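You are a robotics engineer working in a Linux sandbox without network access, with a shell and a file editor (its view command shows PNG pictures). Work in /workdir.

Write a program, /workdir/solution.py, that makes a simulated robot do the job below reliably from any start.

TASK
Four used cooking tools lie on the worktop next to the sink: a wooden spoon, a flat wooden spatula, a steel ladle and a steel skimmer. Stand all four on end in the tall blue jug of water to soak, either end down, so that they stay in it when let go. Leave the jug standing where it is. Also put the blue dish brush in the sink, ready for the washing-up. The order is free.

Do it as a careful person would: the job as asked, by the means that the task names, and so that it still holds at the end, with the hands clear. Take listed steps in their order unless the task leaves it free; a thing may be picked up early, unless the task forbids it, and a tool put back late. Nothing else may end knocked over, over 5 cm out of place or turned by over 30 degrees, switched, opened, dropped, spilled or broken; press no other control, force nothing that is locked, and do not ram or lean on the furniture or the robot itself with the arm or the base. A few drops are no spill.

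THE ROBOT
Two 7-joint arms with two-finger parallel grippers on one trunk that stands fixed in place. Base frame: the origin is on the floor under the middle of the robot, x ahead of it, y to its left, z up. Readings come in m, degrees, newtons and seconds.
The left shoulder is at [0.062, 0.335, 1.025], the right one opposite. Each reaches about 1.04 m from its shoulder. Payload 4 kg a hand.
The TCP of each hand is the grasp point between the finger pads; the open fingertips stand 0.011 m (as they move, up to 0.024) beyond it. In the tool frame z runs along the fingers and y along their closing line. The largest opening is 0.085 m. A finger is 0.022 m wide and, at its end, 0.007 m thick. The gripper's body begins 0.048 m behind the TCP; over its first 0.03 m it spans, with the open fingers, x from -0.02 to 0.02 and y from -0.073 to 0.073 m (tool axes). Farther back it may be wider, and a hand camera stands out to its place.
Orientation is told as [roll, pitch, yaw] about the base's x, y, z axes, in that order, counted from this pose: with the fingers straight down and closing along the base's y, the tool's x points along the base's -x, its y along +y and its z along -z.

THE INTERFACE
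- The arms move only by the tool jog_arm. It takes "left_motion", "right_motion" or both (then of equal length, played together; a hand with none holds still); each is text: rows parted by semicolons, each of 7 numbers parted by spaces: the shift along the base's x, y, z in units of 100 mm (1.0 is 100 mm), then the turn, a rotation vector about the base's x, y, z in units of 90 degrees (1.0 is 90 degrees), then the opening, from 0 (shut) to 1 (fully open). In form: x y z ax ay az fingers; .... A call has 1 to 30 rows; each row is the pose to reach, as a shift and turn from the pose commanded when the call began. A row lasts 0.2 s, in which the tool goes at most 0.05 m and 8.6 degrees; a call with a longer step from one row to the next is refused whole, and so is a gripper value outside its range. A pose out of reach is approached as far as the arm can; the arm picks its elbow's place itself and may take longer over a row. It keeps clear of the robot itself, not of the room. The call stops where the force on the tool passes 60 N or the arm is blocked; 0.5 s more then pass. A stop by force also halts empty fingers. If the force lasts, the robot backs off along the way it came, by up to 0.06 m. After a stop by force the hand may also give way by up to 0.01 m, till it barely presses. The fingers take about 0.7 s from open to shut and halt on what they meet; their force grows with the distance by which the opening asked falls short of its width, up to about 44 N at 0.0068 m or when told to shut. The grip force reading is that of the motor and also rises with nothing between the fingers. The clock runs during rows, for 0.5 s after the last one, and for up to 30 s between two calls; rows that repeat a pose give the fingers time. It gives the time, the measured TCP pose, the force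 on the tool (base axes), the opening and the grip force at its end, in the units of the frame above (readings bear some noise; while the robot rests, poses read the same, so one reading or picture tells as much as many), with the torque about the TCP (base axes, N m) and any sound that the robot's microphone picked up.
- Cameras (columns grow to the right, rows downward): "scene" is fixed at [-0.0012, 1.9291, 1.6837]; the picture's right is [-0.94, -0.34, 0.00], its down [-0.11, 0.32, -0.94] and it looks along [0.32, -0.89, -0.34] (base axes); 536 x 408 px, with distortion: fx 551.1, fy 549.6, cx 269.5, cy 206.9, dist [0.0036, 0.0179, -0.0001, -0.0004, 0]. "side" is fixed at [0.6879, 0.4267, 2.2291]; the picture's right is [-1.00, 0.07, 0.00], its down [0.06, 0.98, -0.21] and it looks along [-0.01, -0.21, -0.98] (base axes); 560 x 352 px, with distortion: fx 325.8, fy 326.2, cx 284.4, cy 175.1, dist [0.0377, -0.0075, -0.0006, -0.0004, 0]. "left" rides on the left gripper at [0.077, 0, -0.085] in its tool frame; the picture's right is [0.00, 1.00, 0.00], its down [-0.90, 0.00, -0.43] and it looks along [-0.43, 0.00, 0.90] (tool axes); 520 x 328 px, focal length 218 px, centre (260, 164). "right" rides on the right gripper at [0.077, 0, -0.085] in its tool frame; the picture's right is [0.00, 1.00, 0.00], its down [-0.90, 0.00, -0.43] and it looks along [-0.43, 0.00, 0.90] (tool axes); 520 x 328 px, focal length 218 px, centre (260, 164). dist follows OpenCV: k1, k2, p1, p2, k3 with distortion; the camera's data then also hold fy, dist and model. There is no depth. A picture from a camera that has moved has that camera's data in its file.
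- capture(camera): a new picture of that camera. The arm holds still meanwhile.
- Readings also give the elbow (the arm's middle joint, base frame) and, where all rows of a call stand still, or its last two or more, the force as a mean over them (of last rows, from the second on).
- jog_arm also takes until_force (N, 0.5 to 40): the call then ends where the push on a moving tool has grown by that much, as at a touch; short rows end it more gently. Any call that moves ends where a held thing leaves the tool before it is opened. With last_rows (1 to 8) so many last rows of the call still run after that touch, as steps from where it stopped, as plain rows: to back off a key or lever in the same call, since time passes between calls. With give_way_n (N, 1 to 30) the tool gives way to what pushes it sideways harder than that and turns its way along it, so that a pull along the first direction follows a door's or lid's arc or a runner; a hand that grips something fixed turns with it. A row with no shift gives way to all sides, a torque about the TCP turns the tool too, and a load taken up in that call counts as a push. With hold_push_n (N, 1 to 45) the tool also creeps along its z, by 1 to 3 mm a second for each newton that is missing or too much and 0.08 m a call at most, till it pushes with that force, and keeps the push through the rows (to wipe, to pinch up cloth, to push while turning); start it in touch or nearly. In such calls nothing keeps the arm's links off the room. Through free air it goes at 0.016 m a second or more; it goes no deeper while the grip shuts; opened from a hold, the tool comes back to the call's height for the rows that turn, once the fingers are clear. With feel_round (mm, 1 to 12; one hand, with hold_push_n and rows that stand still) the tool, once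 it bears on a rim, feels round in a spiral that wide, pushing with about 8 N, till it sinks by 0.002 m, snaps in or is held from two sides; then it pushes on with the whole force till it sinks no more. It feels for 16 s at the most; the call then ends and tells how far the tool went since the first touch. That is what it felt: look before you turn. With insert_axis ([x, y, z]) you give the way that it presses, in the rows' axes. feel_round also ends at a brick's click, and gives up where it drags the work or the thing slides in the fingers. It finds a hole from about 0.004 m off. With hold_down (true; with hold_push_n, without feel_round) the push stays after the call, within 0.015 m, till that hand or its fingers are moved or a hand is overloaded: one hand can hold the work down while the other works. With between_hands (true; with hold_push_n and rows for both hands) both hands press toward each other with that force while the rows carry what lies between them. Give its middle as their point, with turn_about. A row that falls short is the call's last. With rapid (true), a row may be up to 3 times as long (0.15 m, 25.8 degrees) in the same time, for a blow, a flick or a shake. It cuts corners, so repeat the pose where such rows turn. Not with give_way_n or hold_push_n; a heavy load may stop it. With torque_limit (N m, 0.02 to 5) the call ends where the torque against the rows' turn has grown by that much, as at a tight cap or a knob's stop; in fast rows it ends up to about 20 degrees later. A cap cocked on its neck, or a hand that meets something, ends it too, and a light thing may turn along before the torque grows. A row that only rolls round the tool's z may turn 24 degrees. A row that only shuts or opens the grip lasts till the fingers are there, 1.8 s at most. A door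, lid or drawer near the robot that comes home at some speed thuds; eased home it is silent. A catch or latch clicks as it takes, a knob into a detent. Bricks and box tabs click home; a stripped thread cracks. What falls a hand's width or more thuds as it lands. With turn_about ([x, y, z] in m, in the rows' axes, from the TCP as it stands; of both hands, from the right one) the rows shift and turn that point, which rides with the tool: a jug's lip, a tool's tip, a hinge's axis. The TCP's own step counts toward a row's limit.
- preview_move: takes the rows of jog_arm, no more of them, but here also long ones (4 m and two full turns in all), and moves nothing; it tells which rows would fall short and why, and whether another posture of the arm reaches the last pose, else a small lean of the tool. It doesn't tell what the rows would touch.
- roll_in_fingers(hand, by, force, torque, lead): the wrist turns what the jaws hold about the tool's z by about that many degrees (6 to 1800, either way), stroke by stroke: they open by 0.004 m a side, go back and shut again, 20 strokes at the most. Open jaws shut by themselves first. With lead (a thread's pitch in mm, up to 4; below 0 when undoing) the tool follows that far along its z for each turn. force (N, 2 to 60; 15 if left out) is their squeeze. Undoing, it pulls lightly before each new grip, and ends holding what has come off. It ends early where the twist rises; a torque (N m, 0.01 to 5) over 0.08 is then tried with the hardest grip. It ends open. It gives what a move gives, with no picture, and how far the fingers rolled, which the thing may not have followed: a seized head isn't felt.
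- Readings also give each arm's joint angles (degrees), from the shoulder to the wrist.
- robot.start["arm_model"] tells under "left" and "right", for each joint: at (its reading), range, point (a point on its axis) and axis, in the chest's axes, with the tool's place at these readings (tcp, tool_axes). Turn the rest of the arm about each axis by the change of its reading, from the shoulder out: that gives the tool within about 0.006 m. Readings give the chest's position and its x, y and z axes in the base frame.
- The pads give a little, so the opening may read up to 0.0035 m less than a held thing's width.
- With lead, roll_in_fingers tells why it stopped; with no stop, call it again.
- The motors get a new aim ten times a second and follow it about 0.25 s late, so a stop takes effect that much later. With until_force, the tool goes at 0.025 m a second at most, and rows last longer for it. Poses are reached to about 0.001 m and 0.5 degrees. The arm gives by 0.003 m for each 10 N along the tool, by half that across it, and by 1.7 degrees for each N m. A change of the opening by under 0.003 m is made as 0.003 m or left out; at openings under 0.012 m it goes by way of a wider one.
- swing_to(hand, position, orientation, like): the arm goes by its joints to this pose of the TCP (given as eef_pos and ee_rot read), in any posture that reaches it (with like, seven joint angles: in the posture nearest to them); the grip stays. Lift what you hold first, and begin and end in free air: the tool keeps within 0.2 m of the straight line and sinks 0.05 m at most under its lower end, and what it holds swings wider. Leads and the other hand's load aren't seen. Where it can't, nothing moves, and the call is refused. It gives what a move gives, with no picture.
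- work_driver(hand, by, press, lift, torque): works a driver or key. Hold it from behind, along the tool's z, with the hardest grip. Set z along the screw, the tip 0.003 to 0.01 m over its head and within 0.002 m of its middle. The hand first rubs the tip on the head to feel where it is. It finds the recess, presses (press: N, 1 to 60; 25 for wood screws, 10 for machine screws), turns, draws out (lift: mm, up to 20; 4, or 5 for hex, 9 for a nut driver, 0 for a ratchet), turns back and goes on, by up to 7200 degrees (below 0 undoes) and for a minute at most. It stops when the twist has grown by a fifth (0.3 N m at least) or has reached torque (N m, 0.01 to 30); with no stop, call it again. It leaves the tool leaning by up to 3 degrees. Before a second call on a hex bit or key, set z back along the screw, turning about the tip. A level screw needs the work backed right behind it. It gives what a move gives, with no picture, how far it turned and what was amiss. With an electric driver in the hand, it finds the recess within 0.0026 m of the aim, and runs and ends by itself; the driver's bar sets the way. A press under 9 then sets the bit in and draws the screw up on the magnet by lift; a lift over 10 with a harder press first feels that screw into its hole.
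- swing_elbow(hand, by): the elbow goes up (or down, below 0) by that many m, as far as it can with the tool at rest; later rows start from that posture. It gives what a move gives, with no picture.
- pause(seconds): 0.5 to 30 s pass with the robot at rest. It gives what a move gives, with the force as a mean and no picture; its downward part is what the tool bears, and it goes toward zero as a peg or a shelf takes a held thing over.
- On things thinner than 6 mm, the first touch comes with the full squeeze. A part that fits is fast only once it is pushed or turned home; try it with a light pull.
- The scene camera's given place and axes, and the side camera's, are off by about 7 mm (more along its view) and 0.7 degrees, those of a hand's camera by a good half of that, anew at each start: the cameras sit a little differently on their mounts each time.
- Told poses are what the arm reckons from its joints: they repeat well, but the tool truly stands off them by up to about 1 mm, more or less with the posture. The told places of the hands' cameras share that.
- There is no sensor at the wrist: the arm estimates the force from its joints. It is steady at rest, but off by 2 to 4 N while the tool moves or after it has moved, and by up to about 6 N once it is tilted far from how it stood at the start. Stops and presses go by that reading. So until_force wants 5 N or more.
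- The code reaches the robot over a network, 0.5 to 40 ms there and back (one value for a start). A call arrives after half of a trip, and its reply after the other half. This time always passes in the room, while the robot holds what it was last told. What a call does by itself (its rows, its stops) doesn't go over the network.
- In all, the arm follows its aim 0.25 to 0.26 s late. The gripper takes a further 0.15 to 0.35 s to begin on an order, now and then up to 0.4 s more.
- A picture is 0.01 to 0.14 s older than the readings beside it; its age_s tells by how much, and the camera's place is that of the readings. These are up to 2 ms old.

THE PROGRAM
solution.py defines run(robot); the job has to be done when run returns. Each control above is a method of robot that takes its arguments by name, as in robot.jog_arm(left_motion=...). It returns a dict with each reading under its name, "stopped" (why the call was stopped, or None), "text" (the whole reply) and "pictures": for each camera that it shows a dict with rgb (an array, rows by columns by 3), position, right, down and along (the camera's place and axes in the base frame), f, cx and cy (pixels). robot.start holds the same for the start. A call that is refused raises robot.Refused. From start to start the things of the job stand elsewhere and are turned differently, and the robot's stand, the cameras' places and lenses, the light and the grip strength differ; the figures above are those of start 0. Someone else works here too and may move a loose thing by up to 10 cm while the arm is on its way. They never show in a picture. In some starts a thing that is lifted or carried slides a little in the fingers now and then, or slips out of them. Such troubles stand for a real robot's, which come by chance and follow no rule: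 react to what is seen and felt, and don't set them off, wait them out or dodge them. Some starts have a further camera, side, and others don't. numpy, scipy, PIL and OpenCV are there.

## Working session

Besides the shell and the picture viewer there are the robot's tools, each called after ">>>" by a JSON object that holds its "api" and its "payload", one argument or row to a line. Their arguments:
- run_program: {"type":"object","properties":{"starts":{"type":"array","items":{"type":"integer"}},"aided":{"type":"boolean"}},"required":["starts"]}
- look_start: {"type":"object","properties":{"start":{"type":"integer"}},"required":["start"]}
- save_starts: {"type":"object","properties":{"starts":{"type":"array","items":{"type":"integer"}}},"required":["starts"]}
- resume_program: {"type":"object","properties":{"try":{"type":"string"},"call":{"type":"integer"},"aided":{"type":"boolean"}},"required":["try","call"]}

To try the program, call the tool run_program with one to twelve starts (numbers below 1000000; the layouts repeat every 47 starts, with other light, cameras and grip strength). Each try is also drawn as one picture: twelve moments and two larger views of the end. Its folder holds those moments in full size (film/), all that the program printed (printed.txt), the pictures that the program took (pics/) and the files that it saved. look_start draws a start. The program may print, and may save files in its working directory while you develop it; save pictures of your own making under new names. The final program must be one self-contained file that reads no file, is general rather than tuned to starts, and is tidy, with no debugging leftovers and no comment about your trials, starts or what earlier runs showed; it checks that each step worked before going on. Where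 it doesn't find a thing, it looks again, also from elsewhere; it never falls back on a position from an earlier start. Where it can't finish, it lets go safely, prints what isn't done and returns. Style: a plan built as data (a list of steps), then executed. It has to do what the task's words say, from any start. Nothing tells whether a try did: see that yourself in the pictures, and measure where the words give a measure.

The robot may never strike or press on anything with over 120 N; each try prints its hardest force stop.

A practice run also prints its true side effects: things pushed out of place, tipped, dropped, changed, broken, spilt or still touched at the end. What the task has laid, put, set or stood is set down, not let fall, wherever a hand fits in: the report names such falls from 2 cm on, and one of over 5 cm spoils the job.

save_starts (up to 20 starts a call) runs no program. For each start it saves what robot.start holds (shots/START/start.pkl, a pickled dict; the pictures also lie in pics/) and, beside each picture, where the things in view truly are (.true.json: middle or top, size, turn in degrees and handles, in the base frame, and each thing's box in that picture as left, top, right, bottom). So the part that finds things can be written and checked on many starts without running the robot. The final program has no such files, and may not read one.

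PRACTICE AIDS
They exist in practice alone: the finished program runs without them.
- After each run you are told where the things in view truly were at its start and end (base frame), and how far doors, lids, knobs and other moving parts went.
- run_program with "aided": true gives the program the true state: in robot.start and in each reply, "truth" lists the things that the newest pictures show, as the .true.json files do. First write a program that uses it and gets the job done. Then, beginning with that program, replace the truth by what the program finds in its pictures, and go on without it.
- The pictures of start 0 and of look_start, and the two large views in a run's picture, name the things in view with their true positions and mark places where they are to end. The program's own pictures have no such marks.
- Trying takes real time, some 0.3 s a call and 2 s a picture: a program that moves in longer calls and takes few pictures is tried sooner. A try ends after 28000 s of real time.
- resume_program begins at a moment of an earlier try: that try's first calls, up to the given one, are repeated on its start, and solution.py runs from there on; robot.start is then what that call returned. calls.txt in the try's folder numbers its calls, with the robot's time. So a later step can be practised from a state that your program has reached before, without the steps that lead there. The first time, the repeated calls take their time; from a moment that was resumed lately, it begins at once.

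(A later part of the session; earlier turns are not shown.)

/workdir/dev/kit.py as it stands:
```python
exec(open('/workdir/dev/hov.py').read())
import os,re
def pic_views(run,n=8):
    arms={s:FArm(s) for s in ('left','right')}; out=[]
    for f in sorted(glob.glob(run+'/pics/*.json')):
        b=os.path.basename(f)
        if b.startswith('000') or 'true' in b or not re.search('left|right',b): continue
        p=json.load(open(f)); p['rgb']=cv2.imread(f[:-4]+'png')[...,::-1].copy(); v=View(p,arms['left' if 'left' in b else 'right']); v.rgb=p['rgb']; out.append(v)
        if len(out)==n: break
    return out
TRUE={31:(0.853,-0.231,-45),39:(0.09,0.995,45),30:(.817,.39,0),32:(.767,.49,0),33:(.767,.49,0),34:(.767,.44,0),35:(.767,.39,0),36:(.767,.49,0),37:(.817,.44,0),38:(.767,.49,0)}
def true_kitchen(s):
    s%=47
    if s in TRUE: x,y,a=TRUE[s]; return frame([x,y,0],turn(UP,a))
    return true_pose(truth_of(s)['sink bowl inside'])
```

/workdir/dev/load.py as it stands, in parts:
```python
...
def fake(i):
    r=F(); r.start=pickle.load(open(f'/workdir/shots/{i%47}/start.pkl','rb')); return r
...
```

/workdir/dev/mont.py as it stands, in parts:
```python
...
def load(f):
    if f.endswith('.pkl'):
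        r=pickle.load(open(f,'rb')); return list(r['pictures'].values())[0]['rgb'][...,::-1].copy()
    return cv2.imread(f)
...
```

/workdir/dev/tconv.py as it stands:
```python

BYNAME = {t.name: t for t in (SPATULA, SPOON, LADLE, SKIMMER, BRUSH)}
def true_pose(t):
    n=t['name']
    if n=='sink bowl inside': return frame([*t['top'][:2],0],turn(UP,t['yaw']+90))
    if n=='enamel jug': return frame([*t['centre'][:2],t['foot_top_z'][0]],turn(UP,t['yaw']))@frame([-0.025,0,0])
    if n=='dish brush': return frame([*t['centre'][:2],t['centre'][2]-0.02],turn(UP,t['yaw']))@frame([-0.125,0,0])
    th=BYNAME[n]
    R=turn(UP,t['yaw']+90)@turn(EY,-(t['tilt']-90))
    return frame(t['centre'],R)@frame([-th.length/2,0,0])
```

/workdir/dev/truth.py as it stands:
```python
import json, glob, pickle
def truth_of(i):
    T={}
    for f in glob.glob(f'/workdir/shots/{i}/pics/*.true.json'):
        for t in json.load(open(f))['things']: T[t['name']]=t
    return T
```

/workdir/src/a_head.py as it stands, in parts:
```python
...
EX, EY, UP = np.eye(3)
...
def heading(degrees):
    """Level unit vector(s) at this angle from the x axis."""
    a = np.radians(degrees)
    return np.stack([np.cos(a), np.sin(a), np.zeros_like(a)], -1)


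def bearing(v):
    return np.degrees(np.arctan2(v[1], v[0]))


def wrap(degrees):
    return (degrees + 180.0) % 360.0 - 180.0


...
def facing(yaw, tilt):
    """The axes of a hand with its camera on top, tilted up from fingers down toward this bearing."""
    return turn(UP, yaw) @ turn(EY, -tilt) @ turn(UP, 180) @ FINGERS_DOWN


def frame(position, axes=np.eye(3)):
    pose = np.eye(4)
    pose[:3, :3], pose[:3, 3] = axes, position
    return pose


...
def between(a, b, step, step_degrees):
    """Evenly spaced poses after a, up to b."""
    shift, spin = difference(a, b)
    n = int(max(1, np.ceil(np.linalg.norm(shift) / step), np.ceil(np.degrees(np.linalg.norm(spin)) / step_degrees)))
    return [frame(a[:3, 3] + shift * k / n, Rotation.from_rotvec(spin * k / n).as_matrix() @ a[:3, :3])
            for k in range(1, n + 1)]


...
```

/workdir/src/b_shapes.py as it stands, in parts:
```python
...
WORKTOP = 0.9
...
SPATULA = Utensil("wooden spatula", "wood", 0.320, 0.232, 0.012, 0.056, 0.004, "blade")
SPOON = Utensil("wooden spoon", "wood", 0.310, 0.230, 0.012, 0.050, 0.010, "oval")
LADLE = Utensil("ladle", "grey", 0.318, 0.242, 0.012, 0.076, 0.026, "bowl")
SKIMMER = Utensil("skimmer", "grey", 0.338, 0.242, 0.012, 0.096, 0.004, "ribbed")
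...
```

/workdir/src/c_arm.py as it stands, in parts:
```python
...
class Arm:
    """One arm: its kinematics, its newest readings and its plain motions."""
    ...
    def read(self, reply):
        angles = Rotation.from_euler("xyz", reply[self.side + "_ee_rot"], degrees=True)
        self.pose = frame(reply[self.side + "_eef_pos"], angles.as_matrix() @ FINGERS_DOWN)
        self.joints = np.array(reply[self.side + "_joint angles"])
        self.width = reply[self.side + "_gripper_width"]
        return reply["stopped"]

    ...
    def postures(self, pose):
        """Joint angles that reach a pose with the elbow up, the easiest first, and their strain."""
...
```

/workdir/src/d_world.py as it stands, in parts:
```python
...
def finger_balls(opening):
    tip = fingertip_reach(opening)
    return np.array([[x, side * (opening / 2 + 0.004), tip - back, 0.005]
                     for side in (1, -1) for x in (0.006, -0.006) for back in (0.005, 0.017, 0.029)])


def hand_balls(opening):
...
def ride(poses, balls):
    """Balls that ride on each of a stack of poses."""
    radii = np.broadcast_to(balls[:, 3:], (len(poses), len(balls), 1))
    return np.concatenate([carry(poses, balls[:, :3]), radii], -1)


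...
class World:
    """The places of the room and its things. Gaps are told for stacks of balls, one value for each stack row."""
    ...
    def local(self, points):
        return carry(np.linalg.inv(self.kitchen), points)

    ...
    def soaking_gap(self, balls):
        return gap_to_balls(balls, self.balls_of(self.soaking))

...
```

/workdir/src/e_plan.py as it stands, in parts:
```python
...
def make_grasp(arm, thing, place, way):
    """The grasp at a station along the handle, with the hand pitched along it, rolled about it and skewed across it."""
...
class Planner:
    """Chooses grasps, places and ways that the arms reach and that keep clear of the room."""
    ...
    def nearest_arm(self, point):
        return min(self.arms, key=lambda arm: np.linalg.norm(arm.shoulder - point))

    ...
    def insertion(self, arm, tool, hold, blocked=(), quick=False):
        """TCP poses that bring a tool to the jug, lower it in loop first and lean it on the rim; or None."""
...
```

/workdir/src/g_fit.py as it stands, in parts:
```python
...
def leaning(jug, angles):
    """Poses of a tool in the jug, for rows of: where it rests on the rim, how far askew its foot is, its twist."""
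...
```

```bash
cd /workdir; cat src/f_view.py; cat src/g_fit.py
```

```text
# ---------------------------------------------------------------- pictures

def ramp(values, low, high):
    return np.clip((values - low) / (high - low), 0, 1)


class View:
    """A picture from a hand. Its layers are brightness, warmth (both logarithmic) and the likeness to a material."""

    def __init__(self, picture, arm):
        self.arm = arm
        axes = np.transpose([picture["right"], picture["down"], picture["along"]])
        self.told = frame(picture["position"], Rotation.from_matrix(axes).as_matrix())
        self.focus = picture["f"]
        self.centre = np.array([picture["cx"], picture["cy"]]) - 0.5
        rgb = picture["rgb"].astype(np.float32)
        self.light = np.log(rgb.mean(-1) + 10)
        red, green, blue = np.moveaxis(np.log(rgb + 10), -1, 0)
        self.hidden = self.finger_shadow(arm.width)
        warmth, redness = red - blue, red - green
        grey = ~self.hidden & (np.abs(redness - 0.05) < 0.2) & (np.abs(warmth - 0.1) < 0.4) & (self.light > 4.2)
        self.warmth, self.redness = (tint - (np.median(tint[grey]) if grey.any() else 0) for tint in (warmth, redness))
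        self.cache = {}

    @property
    def pose(self):
        return self.told @ self.arm.mount

    def finger_shadow(self, width):
        """The pixels that the hand's own fingers cover."""
        mask = np.zeros(self.light.shape, np.uint8)
        tip, half = fingertip_reach(width), width / 2
        sections = [(0.012, half - 0.002, half + 0.010, tip + 0.003), (0.013, half - 0.002, half + 0.015, tip - 0.036),
                    (0.019, half - 0.008, half + 0.025, tip - 0.048), (0.02, half / 2, 0.05 + half / 2, -0.058),
                    (0.02, half / 2, 0.05 + half / 2, -0.066), (0.042, -0.01, 0.06, -0.07)]
        for side, pair in itertools.product((1, -1), zip(sections, sections[1:])):
            corners = np.array([[x, side * y, z] for depth, *ys, z in pair for x in (depth, -depth) for y in ys])
            local = (corners - CAMERA_PLACE) @ CAMERA_AXES
            pixels = local[:, :2] / local[:, 2:] * self.focus + self.centre
            cv2.fillConvexPoly(mask, cv2.convexHull(pixels.astype(np.int32)), 1)
        return mask > 0

    def without(self, balls):
        """The view less the pixels that these balls cover."""
        mask = self.hidden.astype(np.uint8)
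        for ball, pixel in zip(balls, self.pixels(balls[:, :3])):
            radius = round((ball[3] + 0.002) / self.pixel_size(ball[:3])) + 1
            cv2.circle(mask, tuple(np.rint(pixel).astype(int).tolist()), radius, 1, -1)
        rest = copy.copy(self)
        rest.hidden, rest.cache = mask > 0, {}
        return rest

    def likeness(self, material):
        warmth, redness = (cv2.GaussianBlur(tint, (0, 0), 0.6) for tint in (self.warmth, self.redness))
        if material == "wood":
            return ramp(warmth, 0.1, 0.3) * ramp(redness - 0.5 * warmth, 0.12, 0.04)
        if material == "blue":
            return ramp(-warmth, 0.15, 0.4)
        if material == "copper":
            return ramp(redness, 0.2, 0.35)
        if material == "green":
            return ramp(-redness, 0.1, 0.25) * ramp(warmth - redness, 0.0, 0.1)
        return ramp(np.abs(warmth), 0.4, 0.2)

    def layers(self, material, blur):
        if (material, blur) not in self.cache:
            stack = cv2.GaussianBlur(np.dstack([self.light, self.warmth, self.likeness(material)]), (0, 0), 0.5 * blur)
            stack[self.hidden] = np.nan
            self.cache[material, blur] = stack
        return self.cache[material, blur]

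    def pixels(self, points):
        local = (points - self.pose[:3, 3]) @ self.pose[:3, :3]
        slopes = local[..., :2] / np.maximum(local[..., 2:], 1e-3)
        return np.clip(slopes * self.focus + self.centre, -99, 9999)

    def rays(self, pixels):
        return np.c_[(pixels - self.centre) / self.focus, np.ones(len(pixels))] @ self.pose[:3, :3].T

    def on_level(self, pixels, height):
        rays = self.rays(pixels)
        return self.pose[:3, 3] + rays * (height - self.pose[2, 3]) / np.minimum(rays[:, 2:], -1e-3)

    def pixel_size(self, point):
        return max((point - self.pose[:3, 3]) @ self.pose[:3, 2], 0.05) / self.focus

    def sample(self, points, material, blur=1):
        return look_up(self.layers(material, blur), self.pixels(points))


def look_up(layers, pixels):
    """The layers at these pixels; nan outside the picture."""
    places = pixels.astype(np.float32).reshape(len(pixels), -1, 2)
    return cv2.remap(layers, places, None, cv2.INTER_LINEAR, borderValue=(np.nan,) * 3).reshape(*pixels.shape[:-1], 3)


def level_grid(shape, cell):
    """Points of a level grid round the origin; its rows run along x."""
    x, y = np.meshgrid(*((np.arange(n) - (n - 1) / 2) * cell for n in shape), indexing="ij")
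    return np.stack([x, y, 0 * x], -1)


def speck_pairs(a, b, spots):
    """Pixels of two views that show the same specks of the worktop, near these spots."""
    cell, reach, pairs = 0.0012, 16, []
    for spot in spots:
        small = a.sample(spot + level_grid((40, 40), cell), "grey")
        large = b.sample(spot + level_grid((40 + 2 * reach, 40 + 2 * reach), cell), "grey")
        if np.isnan(small).any() or np.isnan(large).any() or small[..., 2].min() < 0.5:
            continue
        specks = [np.clip(p[..., 0] - cv2.GaussianBlur(p[..., 0], (0, 0), 4), -0.06, 0.06) for p in (large, small)]
        match = cv2.matchTemplate(*specks, cv2.TM_CCOEFF_NORMED)
        i, j = np.unravel_index(match.argmax(), match.shape)
        if match[i, j] > 0.4 and 0 < i < 2 * reach and 0 < j < 2 * reach:
            peaks = [k + (p[2] - p[0]) / (4 * p[1] - 2 * p[0] - 2 * p[2] + 1e-9)
                     for k, p in ((i, match[i - 1:i + 2, j]), (j, match[i, j - 1:j + 2]))]
            pairs.append([a.pixels(spot), b.pixels(spot + np.append(np.subtract(peaks, reach) * cell, 0))])
    return np.reshape(pairs, (-1, 2, 2))


def calibrate(arm, matches):
    """Find how the hand's camera sits on its mount, so that its views agree about the worktop."""
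    def misfit(error):
        arm.mount = frame(error[:3] * 0.004, Rotation.from_rotvec(error[3:] * 0.007).as_matrix())
        gaps = [(a.on_level(pairs[:, 0], WORKTOP) - b.on_level(pairs[:, 1], WORKTOP)).ravel() / 0.0005
                for a, b, pairs in matches]
        return np.concatenate([error, *gaps])

    misfit(optimize.least_squares(misfit, np.zeros(6), bounds=(-3, 3), loss="cauchy").x)


# ---------------------------------------------------------------- fitting outlines to pictures

CHANCE = 0.2    # the edge strength that bare worktop shows


def edge_strength(inner, outer):
    """From 0 to 1: how much the mean layers inside and outside of a piece of outline look like a thing's edge."""
    step = np.hypot(inner[..., 0] - outer[..., 0], 0.6 * (inner[..., 1] - outer[..., 1]))
    return inner[..., 2] * step / (step + 0.1)


def edges(view, thing, poses, blur):
    """The edge strength of each piece of a thing's outline, for a stack of its poses; nan where it is out of sight."""
    outline = thing.outline(carry(np.linalg.inv(poses[0]), view.pose[:3, 3]))
    pixels = view.pixels(carry(poses, outline.reshape(-1, 3))).reshape(len(poses), *outline.shape[:2], 2)
    along = pixels[:, :, -1:] - pixels[:, :, :1]
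    outward = along[..., ::-1] * [-blur, blur] / (np.linalg.norm(along, axis=-1, keepdims=True) + 1e-6)
    layers = view.layers(thing.material, blur)
    return edge_strength(*(look_up(layers, pixels + side * outward).mean(2) for side in (-1, 1)))


def support(views, thing, poses, blur=1):
    """How well the views bear out each of the poses: 0 by chance, up to about 0.6."""
    return sum(np.nan_to_num(edges(view, thing, poses, blur) - CHANCE).mean(1) for view in views) / len(views)


def nudges(pose, pivot, steps):
    """The pose, shifted along and turned about its own axes through a pivot; one for each row of steps."""
    moves = np.tile(np.eye(4), (len(steps), 1, 1))
    moves[:, :3, :3] = Rotation.from_rotvec(steps[:, 3:], degrees=True).as_matrix()
    moves[:, :3, 3] = steps[:, :3] + pivot - moves[:, :3, :3] @ pivot
    return pose @ moves


def fit(views, thing, poses_at, spread, blurs=(2, 2, 1, 1, 1, 1), count=400):
    """The best supported pose among poses_at(rows of numbers), searched in ever smaller spreads, and its support."""
    random = np.random.default_rng(0)
    best = np.zeros((1, len(spread)))
    for k, blur in enumerate(blurs):
        parents = best[random.integers(len(best), size=count)]
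        rows = np.vstack([best, parents + random.normal(size=parents.shape) * spread / 2 ** k])
        values = support(views, thing, poses_at(rows), blur)
        best = rows[np.argsort(-values)[:10]]
    return poses_at(best[:1])[0], values.max()


def fit_level(views, thing, pose, shift, degrees, **options):
    """Fit a thing that may shift and turn on the level."""
    pivot = thing.outline(UP).mean((0, 1))
    return fit(views, thing, lambda steps: nudges(pose, pivot, steps), np.array([*shift, 0, 0, 0, degrees]), **options)


def sweep(views, thing, area, shape, cell, yaws, blur=1, free=None):
    """Likely poses of a level thing anywhere on a grid round the frame area, the best first."""
    outline = thing.outline(UP)
    middles, runs = outline.mean(1), outline[:, -1] - outline[:, 0]
    grid = carry(area, level_grid(shape, cell) + middles[:, 2].mean() * UP)
    flats = [view.sample(grid, thing.material, blur) for view in views]
    margin = int(np.linalg.norm(middles, axis=1).max() / cell) + 2
    maps = []
    for direction in np.arange(0.0, 360.0, 15.0):
        kernels = np.zeros((2, 11, 11), np.float32)
        for kernel, side in zip(kernels, (90, -90)):
            for x, y, _ in np.linspace(-4, 4, 17)[:, None] * heading(direction) + heading(direction + side):
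                kernel += np.outer(*(np.maximum(0, 1 - np.abs(np.arange(-5, 6) - v)) for v in (x, y))) / 17
        strength = sum(np.nan_to_num(edge_strength(*(cv2.filter2D(flat, -1, kernel) for kernel in kernels)) - CHANCE)
                       for flat in flats)
        maps.append(np.pad(strength if free is None else strength * free(grid), margin))
    found = []
    for yaw in yaws:
        offsets = np.rint(middles @ turn(UP, yaw).T / cell).astype(int) + margin
        kinds = np.rint((bearing(runs.T) + yaw) / 15).astype(int) % 24
        total = sum(maps[k][i:i + shape[0], j:j + shape[1]] for k, (i, j, _) in zip(kinds, offsets))
        place = level_grid(shape, cell)[np.unravel_index(total.argmax(), shape)]
        found.append((total.max(), area @ frame(place, turn(UP, yaw))))
    poses = []
    for _, pose in sorted(found, key=lambda item: -item[0]):
        if all(np.abs(carry(pose, middles) - carry(other, middles)).max() > 15 * cell for other in poses):
            poses.append(pose)
    return poses


# ---------------------------------------------------------------- finding the things

PLAIN = {"wood": 0.33, "blue": 0.33, "grey": 0.24}    # the clearness from which a thing counts as seen


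def clearness(views, thing, pose, share=0.5, part=0.5, blur=1):
    """The edge strength of the weaker part of an outline, in the best of the views that take in this share of it."""
    strengths = [edges(view, thing, pose[None], blur)[0] for view in views]
    seen = [np.sort(s[np.isfinite(s)]) for s in strengths if np.isfinite(s).mean() >= share]
    return max([s[:int(np.ceil(part * len(s)))].mean() for s in seen], default=0.0)


def best_fit(views, thing, guesses, shift, degrees, **options):
    fits = [fit_level(views, thing, guess, shift, degrees, **options) for guess in guesses]
    return max(fits, key=lambda result: result[1])[0]


def find_kitchen(views):
    """The frame of the sink and its worktop, borne out by the copper pan on the wall; or None."""
    for guess in sweep(views, KITCHEN, frame([0.6, 0.1, 0]), (250, 360), 0.008, np.arange(-96, 97, 1.5), blur=3)[:8]:
        pose, _ = fit_level(views, KITCHEN, guess, (0.015, 0.015), 1.5, blurs=(4, 3, 2, 2, 1, 1))
        pan_and_wall = carry(pose[None], KITCHEN.PAN + np.outer([0, -0.11, 0.11], EY))
        copper = np.nan_to_num([view.sample(pan_and_wall, "copper")[0, :, 2] for view in views])
        strengths = [edges(view, KITCHEN, pose[None], 4) for view in views]
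        if (copper @ [1, -1, -1]).max() > 0.6 and np.nanmean(strengths) > 0.55:
            return pose
    return None


def find_lying(views, thing, world, search=True):
    """The pose of a thing near where it last lay or, with a search, anywhere on the worktop; or None."""
    views = [view.without(world.cover(thing)) for view in views]
    guesses = [levelled(thing, world.lying[thing])] if thing in world.lying else []
    if search:
        area = world.kitchen @ frame([0, -0.63, WORKTOP + thing.rest])
        margin = 0.008 if thing.material == "grey" else -0.06
        guesses += sweep(views, thing, area, (380, 440), 0.002, np.arange(0, 360, 3),
                         free=lambda grid: world.over_worktop(grid, margin))[:5]
    pose = best_fit(views, thing, guesses, (0.012, 0.004), 1.5)
    plainness = clearness(views, thing, pose)
    if thing is BRUSH and plainness < 0.5 and (capsized := find_capsized(views, pose)) is not None:
        return capsized
    return pose if plainness > PLAIN[thing.material] else None


def find_capsized(views, upright):
    """The pose of a brush on its side or back, if it shows its bristles or fits far better than this pose; or None."""
    head = carry(upright[None], arc(BRUSH.spine(0.224), 0.01, 0.01, 0, 351))
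    least = 0 if likeness_at(views, "blue", head)[0] < 0 else 1.4 * support(views, BRUSH, upright[None])[0]
    ends = upright, upright @ frame(BRUSH.length * EX, turn(UP, 180))
    shapes = [Capsized(side * heel) for heel in RIGHTING for side in (1, -1)]
    fits = [(shape, *fit_level(views, shape, end, (0.025, 0.008), 3, blurs=(4, 3, 2, 2, 1, 1)))
            for end in ends for shape in shapes]
    shape, pose, value = max(fits, key=lambda f: f[2] + abs(f[0].heel) / 400)    # a gleam makes a back look narrow
    if value > least and clearness(views, shape, pose, blur=2) > PLAIN["blue"]:
        return pose @ BRUSH.heel(shape.heel)
    return None


def still_lies(view, thing, world, station):
    """Whether a view from close over a thing shows this station of its handle where it is expected."""
    views, heel = [view.without(world.cover(thing))], heeling(world.lying[thing])
    shape, expected = Capsized(heel) if heel else thing, world.lying[thing] @ BRUSH.heel(-heel)
    pose, _ = fit_level(views, shape, expected, (0.012, 0.004), 1.5, blurs=(3, 3, 2, 2, 2))
    along, across, _ = carry(pose - expected, thing.spine(station)) @ expected[:3, :3]
    shift = np.hypot(0.4 * along if thing is BRUSH else along, across)
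    return shift < 0.008 and clearness(views, shape, pose, 0.15, blur=3) > 0.27


def lies_in_sink(views, thing, world):
    """Whether the views show a thing on the floor of the sink."""
    area = world.kitchen @ frame([0, 0, SINK_FLOOR + thing.rest])
    guesses = sweep(views, thing, area, (180, 230), 0.002, np.arange(0, 360, 3))[:5]
    pose = best_fit(views, thing, guesses, (0.012, 0.004), 1.5)
    return clearness(views, thing, pose, 0.4, 1.0, 2) > PLAIN[thing.material]


def likeness_at(views, material, points):
    """The mean likeness to a material of each row of points, less one half; what is out of sight counts as 0."""
    return sum(np.nan_to_num(view.sample(points, material)[..., 2] - 0.5).mean(-1) for view in views) / len(views)


def find_jug(views, world, known):
    """The jug's frame, or None. If it has hardly moved, the views only refine the known one."""
    if not views:
        return None
    spots = carry(world.kitchen, level_grid((66, 76), 0.01).reshape(-1, 3) + [0.02, -0.63, WORKTOP])
    body = np.vstack([arc(z * UP, 0.035, 0.035, 0, 351)[::5] for z in (0.02, 0.07, 0.12, 0.18)])
    bluest = frame(spots[likeness_at(views, "blue", spots[:, None] + body).argmax()])
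    guesses = [bluest] if known is None else [bluest, known]
    pose = best_fit(views, JUG, guesses, (0.015, 0.015), 0, blurs=(5, 4, 3, 2, 2, 1, 1))
    if clearness(views, JUG, pose, 0.6, 1.0, 2) < 0.38:
        return None
    if known is not None and np.linalg.norm((pose - known)[:3, 3]) < 0.02:
        return shifted(known, 0.3 * (pose - known)[:3, 3])
    turned = nudges(pose, 0 * UP, np.outer(np.arange(0, 360, 4), np.eye(6)[5]))
    handles = carry(turned, pieces(JUG.HANDLE, 0.03).reshape(-1, 3))
    votes = np.zeros(len(turned))
    for view in views:
        sight = unit((handles - view.pose[:3, 3])[..., :2])
        offset = (pose[:3, 3] - view.pose[:3, 3])[:2]
        beside = np.abs(sight @ [-offset[1], offset[0]]) > JUG_OUTER + 0.008
        votes += (np.nan_to_num(view.sample(handles, "blue", 3)[..., 2] - 0.25) * beside).sum(1)
    return turned[votes.argmax()]


def jug_is_below(view, world):
    """Whether the blue that shows past the fingers is where the jug is expected."""
    rings = np.vstack([arc(z * UP, JUG_OUTER + 0.015, JUG_OUTER + 0.015, 0, 351) for z in (0, JUG_RIM)])
    expected = np.zeros(view.light.shape, np.uint8)
    cv2.fillConvexPoly(expected, cv2.convexHull(view.pixels(carry(world.jug, rings)).astype(np.int32)), 1)
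    blue = expected[(view.likeness("blue") > 0.9) & (view.light > 3.3)]
    return blue.sum() > 250 and blue.mean() > 0.6


def find_sponge(views, world):
    """Balls that fill the sponge, which has a green top."""
    spots = carry(world.kitchen, level_grid((44, 50), 0.015).reshape(-1, 3) + [0.02, -0.63, WORKTOP + 0.032])
    green = spots[likeness_at(views, "green", spots[:, None]) > 0.2 / len(views)]
    return np.c_[green - 0.012 * UP, np.full(len(green), 0.02)]


@dataclass(frozen=True)
class Head:
    """The part of a tool that shows above the fingers, or above the jug."""
    tool: Utensil

    @property
    def material(self):
        return self.tool.material

    def outline(self, eye):
        outline = self.tool.outline(eye)
        return outline[outline[:, 0, 0] > 0.2]


def find_hold(view, grasp):
    """The held tool in the hand's frame, after any sliding or turning between the fingers; None if it is unclear."""
    tool, grip, held = grasp.thing, grasp.thing.spine(grasp.way[0]), grasp.arm.pose @ grasp.hold
    pose, _ = fit([view], Head(tool), lambda steps: nudges(held, grip, steps), np.array([0.01, 0.001, 0, 0, 3.0, 0]),
                  blurs=(6, 5, 4, 3, 2, 2), count=900)
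    if clearness([view], Head(tool), pose, 0.3, 1.0, 2) < 0.35:
        return None
    change = np.linalg.inv(held) @ pose
    pitch, doubt = -np.degrees(np.arcsin(change[2, 0])), min(3 + 600 * tool.rest, 9)
    step = [(carry(change, grip) - grip)[0], 0, 0, 0, pitch - np.clip(pitch, -doubt, doubt), 0]
    return nudges(grasp.hold, grip, np.array([step]))[0]


def leaning(jug, angles):
    """Poses of a tool in the jug, for rows of: where it rests on the rim, how far askew its foot is, its twist."""
    toward, askew, twist = np.transpose(angles)
    feet = jug[:3, 3] + JUG_FLOOR * UP - (JUG_INNER - 0.007) * heading(toward + askew)
    x = unit(jug[:3, 3] + JUG_RIM * UP + (JUG_INNER - 0.004) * heading(toward) - feet)
    y = unit(np.cross(heading(twist), x))
    poses = np.tile(np.eye(4), (len(x), 1, 1))
    poses[:, :3] = np.stack([x, y, np.cross(x, y), feet], -1)
    return poses


def find_soaking(views, tool, world, pose, hiding):
    """The pose of a tool that stands in the jug near this pose, leaving out what the hiding tools cover; or None."""
    heads = world.balls_of({other: world.soaking[other] for other in hiding}, tool)
    views = [view.without(heads[heads[:, 2] > WORKTOP + JUG_RIM]) for view in views]
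    angles = np.array([bearing(pose[:3, 0]), 0, bearing(pose[:3, 2])])
    pose, _ = fit(views, Head(tool),
                  lambda steps: nudges(leaning(world.jug, angles + steps[:, :3]), tool.neck * EX, steps[:, 3:]),
                  np.array([35, 30, 35, 0.005, 0.003, 0.003, 0, 0, 0]), blurs=(4, 3, 2, 2, 1, 1), count=1500)
    return pose if clearness(views, Head(tool), pose, 0.35, 0.75, 2) > PLAIN[tool.material] + 0.1 else None
```

```bash
cd /workdir; cat > solution.py <<'EOF'
import pickle
def run(robot):
    s=robot.start
    print(s['text'][:900])
    for c in ('scene','side','right','left'):
        try: r=robot.capture(camera=c)
        except robot.Refused as e: print(c,'refused'); continue
        if c=='scene':
            for t in r.get('truth',[]):
                if t['name'] in ('ladle','skimmer','wooden spoon','wooden spatula','enamel jug'): print({k:v for k,v in t.items() if k in ('name','centre','yaw','tilt','size')})
EOF
```

```text
(no output)
```

>>> {"api": "resume_program", "payload": {
  "try": "049_start41",
  "call": 247,
  "aided": true
}}

```text
start 41: the program ran to its end; ended at 529 s after 4 calls; force stops 0; side effects: tool rail wooden spoon is still touched; tool rail skimmer is still touched; picture: runs/050_start41/film.png
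truly, at the start (base frame, m): wooden spoon middle [0.667, 0.128, 0.904], turned 0.0 degrees; enamel jug middle [1.019, -0.216, 0.995], turned -31.0 degrees; wooden spatula middle [0.557, 0.073, 0.904], turned 0.0 degrees; ladle middle [0.675, -0.249, 0.913], turned 158.0 degrees; skimmer middle [0.577, -0.208, 0.902], turned 0.0 degrees; dish brush middle [0.836, 0.052, 0.92], turned 167.0 degrees; sink bowl inside top [0.767, 0.54, 0.73], turned -90.0 degrees
truly, at the end (base frame, m): wooden spoon middle [0.999, -0.222, 1.179], turned -99.0 degrees; enamel jug middle [1.019, -0.216, 0.995], turned -31.0 degrees; wooden spatula middle [1.015, -0.226, 1.055], turned -131.0 degrees; ladle middle [0.986, -0.225, 1.051], turned 150.0 degrees; skimmer middle [0.977, -0.186, 1.063], turned -62.0 degrees; dish brush middle [0.761, 0.455, 0.75], turned -150.0 degrees; sink bowl inside top [0.767, 0.54, 0.73], turned -90.0 degrees; small copper pan middle [1.086, -0.178, 1.318], turned -90.0 degrees
truly, parts that move: tap lever turns from 0 (shut) to 40 (open) degrees: -0 at the start, -0 to -0 on the way, -0 at the end; tap spout turns from 0 (shut) to 60 (open) degrees: 0 at the start, 0 to 0 on the way, 0 at the end; right sink unit sink cupboard door turns from 0 (shut) to 94 (open) degrees: 0 at the start, 0 to 0 on the way, 0 at the end; sink unit cupboard door turns from 0 (shut) to 94 (open) degrees: 0 at the start, 0 to 0 on the way, 0 at the end
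t: 529.2
left_eef_pos: [0.3893, 0.5201, 1.3302]
left_ee_rot: [0.3, 62.0, -149.7]
left_wrist_force: [1.0, 1.6, 2.6]
left_wrist_torque: [-0.32, 0.37, 0.0]
left_gripper_width: 0.0317
left_grasp_force: 0.0
left_joint angles: [-2.7, -29.3, 9.4, 103.7, 26.7, 46.5, -24.2]
left_elbow: [-0.1449, 0.326, 1.3918]
right_eef_pos: [0.9795, -0.2194, 1.2369]
right_ee_rot: [-164.1, 89.5, 8.5]
right_wrist_force: [-2.4, -3.5, 5.5]
right_wrist_torque: [0.1, 1.14, 0.66]
right_gripper_width: 0.012
right_grasp_force: 50.8
right_joint angles: [1.8, 53.8, -32.9, 50.4, -50.8, -35.3, 74.5]
right_elbow: [0.3971, -0.326, 1.276]
right joints allow a turn about the tool's z of: [330.0, -360.0]
chest position: [-0.0, -0.0, 1.0247]
chest axes: [[1.0, 0.0, 0.0001], [0.0, 1.0, 0.0], [-0.0001, 0.0, 1.0]]
stopped in row 3 (right hand): the force on the tool changed by as much as was asked; the commanded pose now lies on the 
{'name': 'wooden spoon', 'centre': [0.999, -0.222, 1.179], 'size': [0.05, 0.01, 0.31], 'yaw': -99.0, 'tilt': 180}
{'name': 'enamel jug', 'centre': [1.019, -0.216, 0.995], 'size': [0.149, 0.098, 0.19], 'yaw': -31.0, 'tilt': 0}
{'name': 'wooden spatula', 'centre': [1.015, -0.226, 1.055], 'size': [0.056, 0.004, 0.32], 'yaw': -131.0, 'tilt': 159}
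{'name': 'ladle', 'centre': [0.986, -0.225, 1.051], 'size': [0.076, 0.026, 0.318], 'yaw': 150.0, 'tilt': 157}
{'name': 'skimmer', 'centre': [0.977, -0.186, 1.063], 'size': [0.096, 0.004, 0.338], 'yaw': -62.0, 'tilt': 158}
```

```bash
cd /workdir; cp dev/final_run049.py solution.py; ls runs/050_start41/pics | tail; python3 - <<'EOF'
import cv2,glob,numpy as np
fs=sorted(f for f in glob.glob('/workdir/runs/050_start41/pics/*.png'))[-4:]
print(fs)
for f in fs: print(f,cv2.imread(f).shape)
EOF
```

```text
290_scene.json
290_scene.png
291_side.json
291_side.png
292_right.json
292_right.png
293_left.json
293_left.png
['/workdir/runs/050_start41/pics/290_scene.png', '/workdir/runs/050_start41/pics/291_side.png', '/workdir/runs/050_start41/pics/292_right.png', '/workdir/runs/050_start41/pics/293_left.png']
/workdir/runs/050_start41/pics/290_scene.png (408, 536, 3)
/workdir/runs/050_start41/pics/291_side.png (352, 560, 3)
/workdir/runs/050_start41/pics/292_right.png (328, 520, 3)
/workdir/runs/050_start41/pics/293_left.png (328, 520, 3)
```

```bash
cd /workdir; python3 - <<'EOF'
import cv2,json,numpy as np
d='runs/050_start41/pics/'
def crop(n,P,r):
    j=json.load(open(d+n+'.json')); im=cv2.imread(d+n+'.png')
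    v=np.array(P)-j['position']; z=v@j['along']; u=int(j['cx']+j['f']*(v@j['right'])/z); w=int(j['cy']+j['f']*(v@j['down'])/z)
    im=cv2.copyMakeBorder(im,r,r,r,r,0)
    return cv2.resize(im[w:w+2*r,u:u+2*r],(600,600),interpolation=cv2.INTER_CUBIC)
a=crop('290_scene',[0.95,-0.21,1.17],60); b=crop('291_side',[0.95,-0.21,1.17],55)
c=cv2.resize(cv2.imread(d+'292_right.png'),(600,378)); e=cv2.resize(cv2.imread(d+'293_left.png'),(600,378))
cv2.imwrite('/tmp/v.png',np.vstack([np.hstack([a,b]),np.hstack([c,e])]))
EOF
```

```text
(no output)
```

View /tmp/v.png

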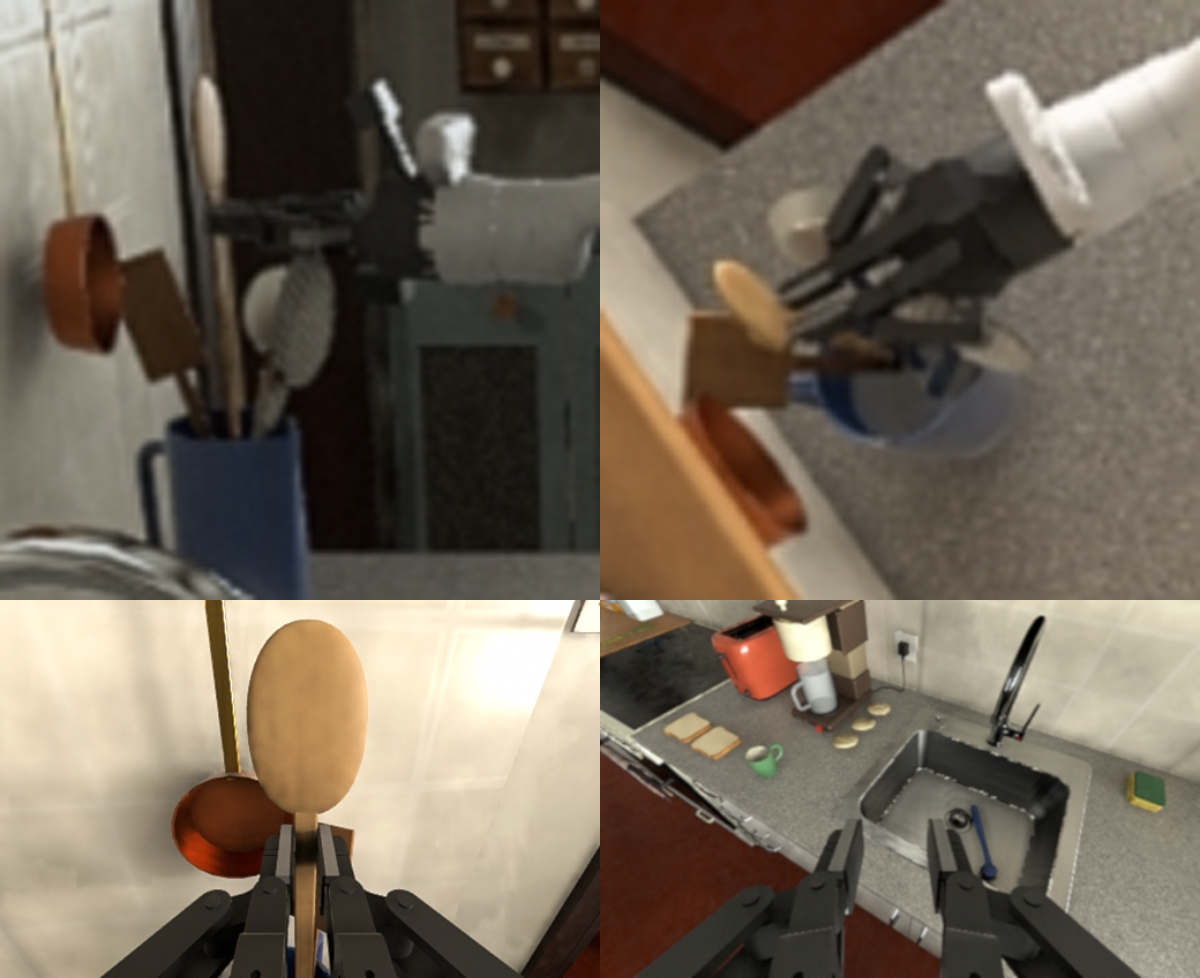

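```bash
cd /workdir; cat dev/mc.py | head -60; echo ------; cat dev/hov.py; echo ------; cat dev/load.py | head -60; echo -----; cat dev/ed.py; ls shots | tr '\n' ' '
```

```text
exec(open('/workdir/dev/load.py').read())
seed=int(sys.argv[1]); rng=np.random.default_rng(seed); t0=time.time(); stat={}
while time.time()-t0<float(sys.argv[2]):
    i=int(rng.integers(0,30)); r=fake(i); T=truth_of(i)
    arms=[Arm(r,'left'),Arm(r,'right')]; w=World(); w.kitchen=true_pose(T['sink bowl inside']); w.jug=true_pose(T['enamel jug'])
    w.lying={th:true_pose(T[n]) for n,th in BYNAME.items()}; P=Planner(w,arms)
    for a in arms:
        s=np.sign(a.shoulder[1]); a.pose=frame(a.shoulder*[1,1,0]+0.38*heading(25.*s)+1.33*UP,facing(25*s,62)); a.joints=P.postures(a,[a.pose])[0]
    order=[BRUSH,SPATULA,LADLE,SKIMMER,SPOON]; k=int(rng.choice(5,p=[.5,.15,.05,.15,.15])); th=order[k]
    for o in order[:k]: del w.lying[o]
    for _ in range(50):
        p=w.lying[th]; c=carry(p,th.length/2*EX); d=heading(rng.uniform(0,360))*rng.uniform(0.03,0.1)
        q=frame(c+d)@frame([0,0,0],turn(UP,rng.normal(0,5 if th is BRUSH else 25)))@frame(-c)@p; b=carry_balls(q,th.balls)[None]
        if w.over_worktop(b[0,:,:3],-0.0 if th is BRUSH else -0.04).all() and w.loose_gap(b,th)[0]>0.002: break
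    else: continue
    w.lying[th]=q; res='ok'
    try: P.next_move(th)
    except NoWay:
        w.lying={th:q}
        try: P.next_move(th); res='later'
        except NoWay:
            res='FAIL'; print('FAIL',i,th.name,w.local(c+d).round(2),round(wrap(bearing(q[:3,0])-bearing(w.kitchen[:3,0]))),'jug',w.local(w.jug[:3,3])[:2].round(2),'juggap %.3f'%w.jug_gap(b)[0],'reach %.2f'%min(np.linalg.norm((b[0,:,:2]-a.shoulder[:2]),axis=1).min() for a in arms),'grasps',len(P.relay_grasps(th)),flush=True)
    stat[th.name,res]=stat.get((th.name,res),0)+1
print(stat)
------
exec(open('/workdir/dev/load.py').read())
def world_of(r):
    w=World(); W=r['world']; w.kitchen,w.jug,w.clutter=W['kitchen'],W['jug'],W['clutter']
    w.lying={BYNAME[n]:p for n,p in W['lying'].items()}; w.soaking={BYNAME[n]:p for n,p in W['soaking'].items()}; return w
def cap(f):
    r=pickle.load(open(f,'rb')); (cam,pic),=r['pictures'].items(); a=FArm(cam); a.pose,a.width=r['poses'][cam]; a.mount=r['mounts'][cam]
    v=View(pic,a); v.rgb=pic['rgb']; v.truth=r['truth']; v.file=f; v.r=r
    th=[t for t in THINGS if f.endswith(t.name.split()[-1]+'.pkl')]
    return v,world_of(r),(th[0] if th else None)
------
import sys,time,glob,pickle; sys.path.insert(0,'/workdir/dev')
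from truth import *
for f in sorted(glob.glob('/workdir/src/[a-h]_*.py'))+['/workdir/dev/tconv.py']: exec(compile(open(f).read(),f,'exec'))
np.set_printoptions(precision=3,suppress=True,linewidth=200)
class F: pass
def fake(i):
    r=F(); r.start=pickle.load(open(f'/workdir/shots/{i%47}/start.pkl','rb')); return r
class FArm:
    def __init__(s,side): s.side=side; s.mount=np.eye(4); s.width=0.085
def load_views(pattern,arms=None):
    arms=arms or {s:FArm(s) for s in ('left','right')}; out=[]
    for f in sorted(glob.glob(pattern)):
        r=pickle.load(open(f,'rb')); (cam,pic),=r['pictures'].items()
        arm=arms.get(cam)
        if arm: arm.pose,arm.width=r['poses'][cam]
        v=View(pic,arm); v.rgb=pic['rgb']; v.truth=r.get('truth'); v.tag=r['tag']; v.file=f; v.cam=cam
        if arm: v.tcp,v.width=r['poses'][cam]
        out.append(v)
    return out
def grid(ims,cols,out='/tmp/m.png',sc=1):
    h=max(i.shape[0] for i in ims); w=max(i.shape[1] for i in ims); L=[]
    for i in ims:
        if i.ndim==2: i=np.dstack([i]*3)
        c=np.zeros((h,w,3),np.uint8); c[:i.shape[0],:i.shape[1]]=np.nan_to_num(i).clip(0,255); L.append(c)
    while len(L)%cols: L.append(np.zeros_like(L[0]))
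    m=np.vstack([np.hstack(L[r:r+cols]) for r in range(0,len(L),cols)])[...,::-1]
    cv2.imwrite(out,cv2.resize(m,None,fx=sc,fy=sc,interpolation=cv2.INTER_AREA if sc<1 else cv2.INTER_CUBIC))
STARTS=(0,1,3,4,5,7,9,11,13,17,22,24)
def calibrated(pattern):
    vs=load_views(pattern); T=vs[0].truth; K=true_pose(T['sink bowl inside'])
    spots=carry(K,np.array([[x,y,WORKTOP] for x in np.arange(-0.25,0.3,0.05) for y in np.arange(-0.95,-0.3,0.05)]))
    for a in {v.arm for v in vs if v.arm}:
        own=[v for v in vs if v.arm is a and v.tag.split('_')[0] in ('far','near','look','hover')][:9]; calibrate(a,[(a,b,speck_pairs(a,b,spots)) for a,b in itertools.combinations(own,2)])
    return vs,T,K
def perr(P,Q,pt=np.zeros(3)):
    d=np.linalg.inv(Q)@P; return np.r_[(carry(d,pt)-pt)[:2]*1000,bearing(d[:3,0])]
def draw(v,thing,P,im=None,col=(255,0,0),sc=1):
    if im is None: im=cv2.resize(v.rgb,None,fx=sc,fy=sc,interpolation=cv2.INTER_CUBIC)
    for u,w in v.pixels(carry(P,thing.outline(carry(np.linalg.inv(P),v.pose[:3,3])).reshape(-1,3))):
        cv2.circle(im,(int(round((u+.5)*sc-.5)),int(round((w+.5)*sc-.5))),0 if sc<2 else 1,col,-1)
    return im
-----
def edit(p,*pairs):
    s=open(p).read()
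    for a,b in pairs:
        assert s.count(a)==1,(p,a,s.count(a)); s=s.replace(a,b)
    open(p,'w').write(s)
def cut(p,a,b):
    s=open(p).read(); i=s.index(a); return s[i:s.index(b,i)] if b else s[i:]
0 1 10 11 12 13 14 15 16 17 18 19 2 20 21 22 23 24 25 26 27 28 29 3 4 5 6 7 8 9 
```

>>> {"api": "save_starts", "payload": {
  "starts": [30,31,32,33,34,35,36,37,38,39,40,41,42,43,44,45,46]
}}

```text
shots/30: start.pkl, pics/000_scene.true.json, pics/000_right.true.json, pics/000_left.true.json, pics/000_side.true.json
shots/31: start.pkl, pics/000_scene.true.json, pics/000_right.true.json, pics/000_left.true.json, pics/000_side.true.json
shots/32: start.pkl, pics/000_scene.true.json, pics/000_right.true.json, pics/000_left.true.json, pics/000_side.true.json
shots/33: start.pkl, pics/000_scene.true.json, pics/000_right.true.json, pics/000_left.true.json, pics/000_side.true.json
shots/34: start.pkl, pics/000_scene.true.json, pics/000_right.true.json, pics/000_left.true.json, pics/000_side.true.json
shots/35: start.pkl, pics/000_scene.true.json, pics/000_right.true.json, pics/000_left.true.json, pics/000_side.true.json
shots/36: start.pkl, pics/000_scene.true.json, pics/000_right.true.json, pics/000_left.true.json, pics/000_side.true.json
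shots/37: start.pkl, pics/000_scene.true.json, pics/000_right.true.json, pics/000_left.true.json, pics/000_side.true.json
shots/38: start.pkl, pics/000_scene.true.json, pics/000_right.true.json, pics/000_left.true.json, pics/000_side.true.json
shots/39: start.pkl, pics/000_scene.true.json, pics/000_right.true.json, pics/000_left.true.json, pics/000_side.true.json
shots/40: start.pkl, pics/000_scene.true.json, pics/000_right.true.json, pics/000_left.true.json, pics/000_side.true.json
shots/41: start.pkl, pics/000_scene.true.json, pics/000_right.true.json, pics/000_left.true.json, pics/000_side.true.json
shots/42: start.pkl, pics/000_scene.true.json, pics/000_right.true.json, pics/000_left.true.json, pics/000_side.true.json
shots/43: start.pkl, pics/000_scene.true.json, pics/000_right.true.json, pics/000_left.true.json, pics/000_side.true.json
shots/44: start.pkl, pics/000_scene.true.json, pics/000_right.true.json, pics/000_left.true.json, pics/000_side.true.json
shots/45: start.pkl, pics/000_scene.true.json, pics/000_right.true.json, pics/000_left.true.json, pics/000_side.true.json
shots/46: start.pkl, pics/000_scene.true.json, pics/000_right.true.json, pics/000_left.true.json, pics/000_side.true.json
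```

```bash
cd /workdir; grep -h "insertion\|inserted" runs/04[3-8]_*/log.txt | awk '{print $4,$5=="False"?"False":($5=="None"?"None":"")}' | sort | uniq -c; grep -B6 "inserted False" runs/04[3-8]_*/log.txt | grep "insertion\|felt" | cut -c1-140 | head -30; grep -h "insertion az" runs/04[3-8]_*/log.txt | sed 's/.*risk//' | awk '{print $1}' | sort -n | tail -25 | tr '\n' ' '
```

```text
    119 inserted 
    119 insertion 
2.2 2.2 2.2 2.3 2.4 2.6 2.6 2.8 2.9 3.0 3.5 3.8 4.0 4.1 4.2 4.7 5.0 5.3 5.3 5.4 5.7 6.5 8.6 9.9 13.3 
```

```bash
cd /workdir; cat dev/truth.py | head -20; cat > dev/mc_insert.py <<'EOF'
exec(open('/workdir/dev/kit.py').read())
def setup(i,rng=None):
    r=fake(i); T=truth_of(i)
    arms=[Arm(r,'left'),Arm(r,'right')]; w=World(); w.kitchen=true_pose(T['sink bowl inside']); w.jug=true_pose(T['enamel jug'])
    P=Planner(w,arms)
    for a in arms:
        s=np.sign(a.shoulder[1]); a.pose=frame(a.shoulder*[1,1,0]+0.38*heading(25.*s)+1.33*UP,facing(25*s,62)); a.joints=P.postures(a,[a.pose])[0]
    return w,P,P.nearest_arm(w.jug[:3,3])
def hold_of(arm,th):
    return make_grasp(arm,th,frame([0.5,0,WORKTOP+th.rest]),(th.neck-0.017,1,0,0,0)).hold
def gaps(w,th,hold,poses):
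    path=np.array([poses[0]]+[p for a,b in zip(poses,poses[1:]) for p in between(a,b,0.01,4.0)])
    hand=ride(path,np.vstack([hand_balls(0.012),finger_balls(0.012)]))
    return w.soaking_gap(hand).min(), w.soaking_gap(ride(path@hold,th.balls)).min()
if __name__=='__main__':
  part=int(sys.argv[1]); allg=[]
  for i in ([int(a) for a in sys.argv[3:]] or range(part,47,2)):
    w,P,arm=setup(i); away=bearing(w.jug[:3,3]-arm.shoulder); out=[]; t0=time.time()
    for seed in range(int(sys.argv[2])):
        rng=np.random.default_rng(seed+100*i); w.soaking={}; row=[]; worst=1
        for th in (SPATULA,LADLE,SKIMMER,SPOON):
            hold=hold_of(arm,th); poses=P.insertion(arm,th,hold)
            if poses is None: row.append('NONE'); worst=-1; continue
            g=gaps(w,th,hold,poses); pl=poses[-1]@hold; az=bearing(pl[:3,0]); worst=min(worst,g[0])
            row.append('%d'%wrap(az-away)+('(%.0f/%.0f)'%(1000*g[0],1000*g[1]) if g[0]<0.003 or g[1]<-0.006 else ''))
            w.soaking[th]=leaning(w.jug,np.array([[az+rng.normal(0,15),rng.normal(0,10),bearing(pl[:3,2])+rng.normal(0,20)]]))[0]
        allg.append(worst); out.append((worst,' '.join(row)))
    if min(out)[0]<0.003 or len(sys.argv)>3: print(i,'d%.2f'%np.linalg.norm((w.jug[:3,3]-arm.shoulder)[:2]),w.local(w.jug[:3,3])[:2].round(2),'%.0fs'%(time.time()-t0),' | '.join(o[1] for o in sorted(out)[:3]),flush=True)
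  allg=np.array(allg); print('n',len(allg),'<0',(allg<0).sum(),'<-5mm',(allg<-0.005).sum(),'<-10mm',(allg<-0.01).sum())
EOF
export OMP_NUM_THREADS=1; (timeout 560 python3 dev/mc_insert.py 0 4 > /tmp/a0.txt 2>&1 &  timeout 560 python3 dev/mc_insert.py 1 4 > /tmp/a1.txt 2>&1; wait); cat /tmp/a0.txt /tmp/a1.txt
```

```text
import json, glob, pickle
def truth_of(i):
    T={}
    for f in glob.glob(f'/workdir/shots/{i}/pics/*.true.json'):
        for t in json.load(open(f))['things']: T[t['name']]=t
    return T
0 d0.98 [ 0.24 -0.74] 12s 100 -100(-4/-6) -100(-8/-8) -80(-12/-9) | 100 -100(-3/-6) -20 -60(4/-6) | 100 100(7/-8) 40 60
n 96 <0 2 <-5mm 1 <-10mm 1
1 d0.91 [ 0.2  -0.76] 16s -60 -119(13/-6) -60 60(-0/-8) | -60 80 -60(2/-6) 60 | -60 -80 -80 60(7/-7)
11 d0.77 [ 0.27 -0.63] 13s 60 80(1/-8) 80(6/-15) 120(21/-8) | 60 80(7/-7) 80(8/-15) 120(19/-8) | 60 60 80(14/-8) 60
39 d0.78 [ 0.26 -0.64] 23s 80 80 -120(-1/-7) 0 | 80 80 100(1/-9) 120(13/-8) | 80 100(13/-8) 100(2/-7) 20(10/-8)
41 d0.95 [ 0.23 -0.74] 16s -80 -80 100(-1/-7) 60 | -80 -100 -120(15/-7) 80(-1/-9) | -80 -120(19/-7) -100 -60
n 92 <0 4 <-5mm 0 <-10mm 0
```

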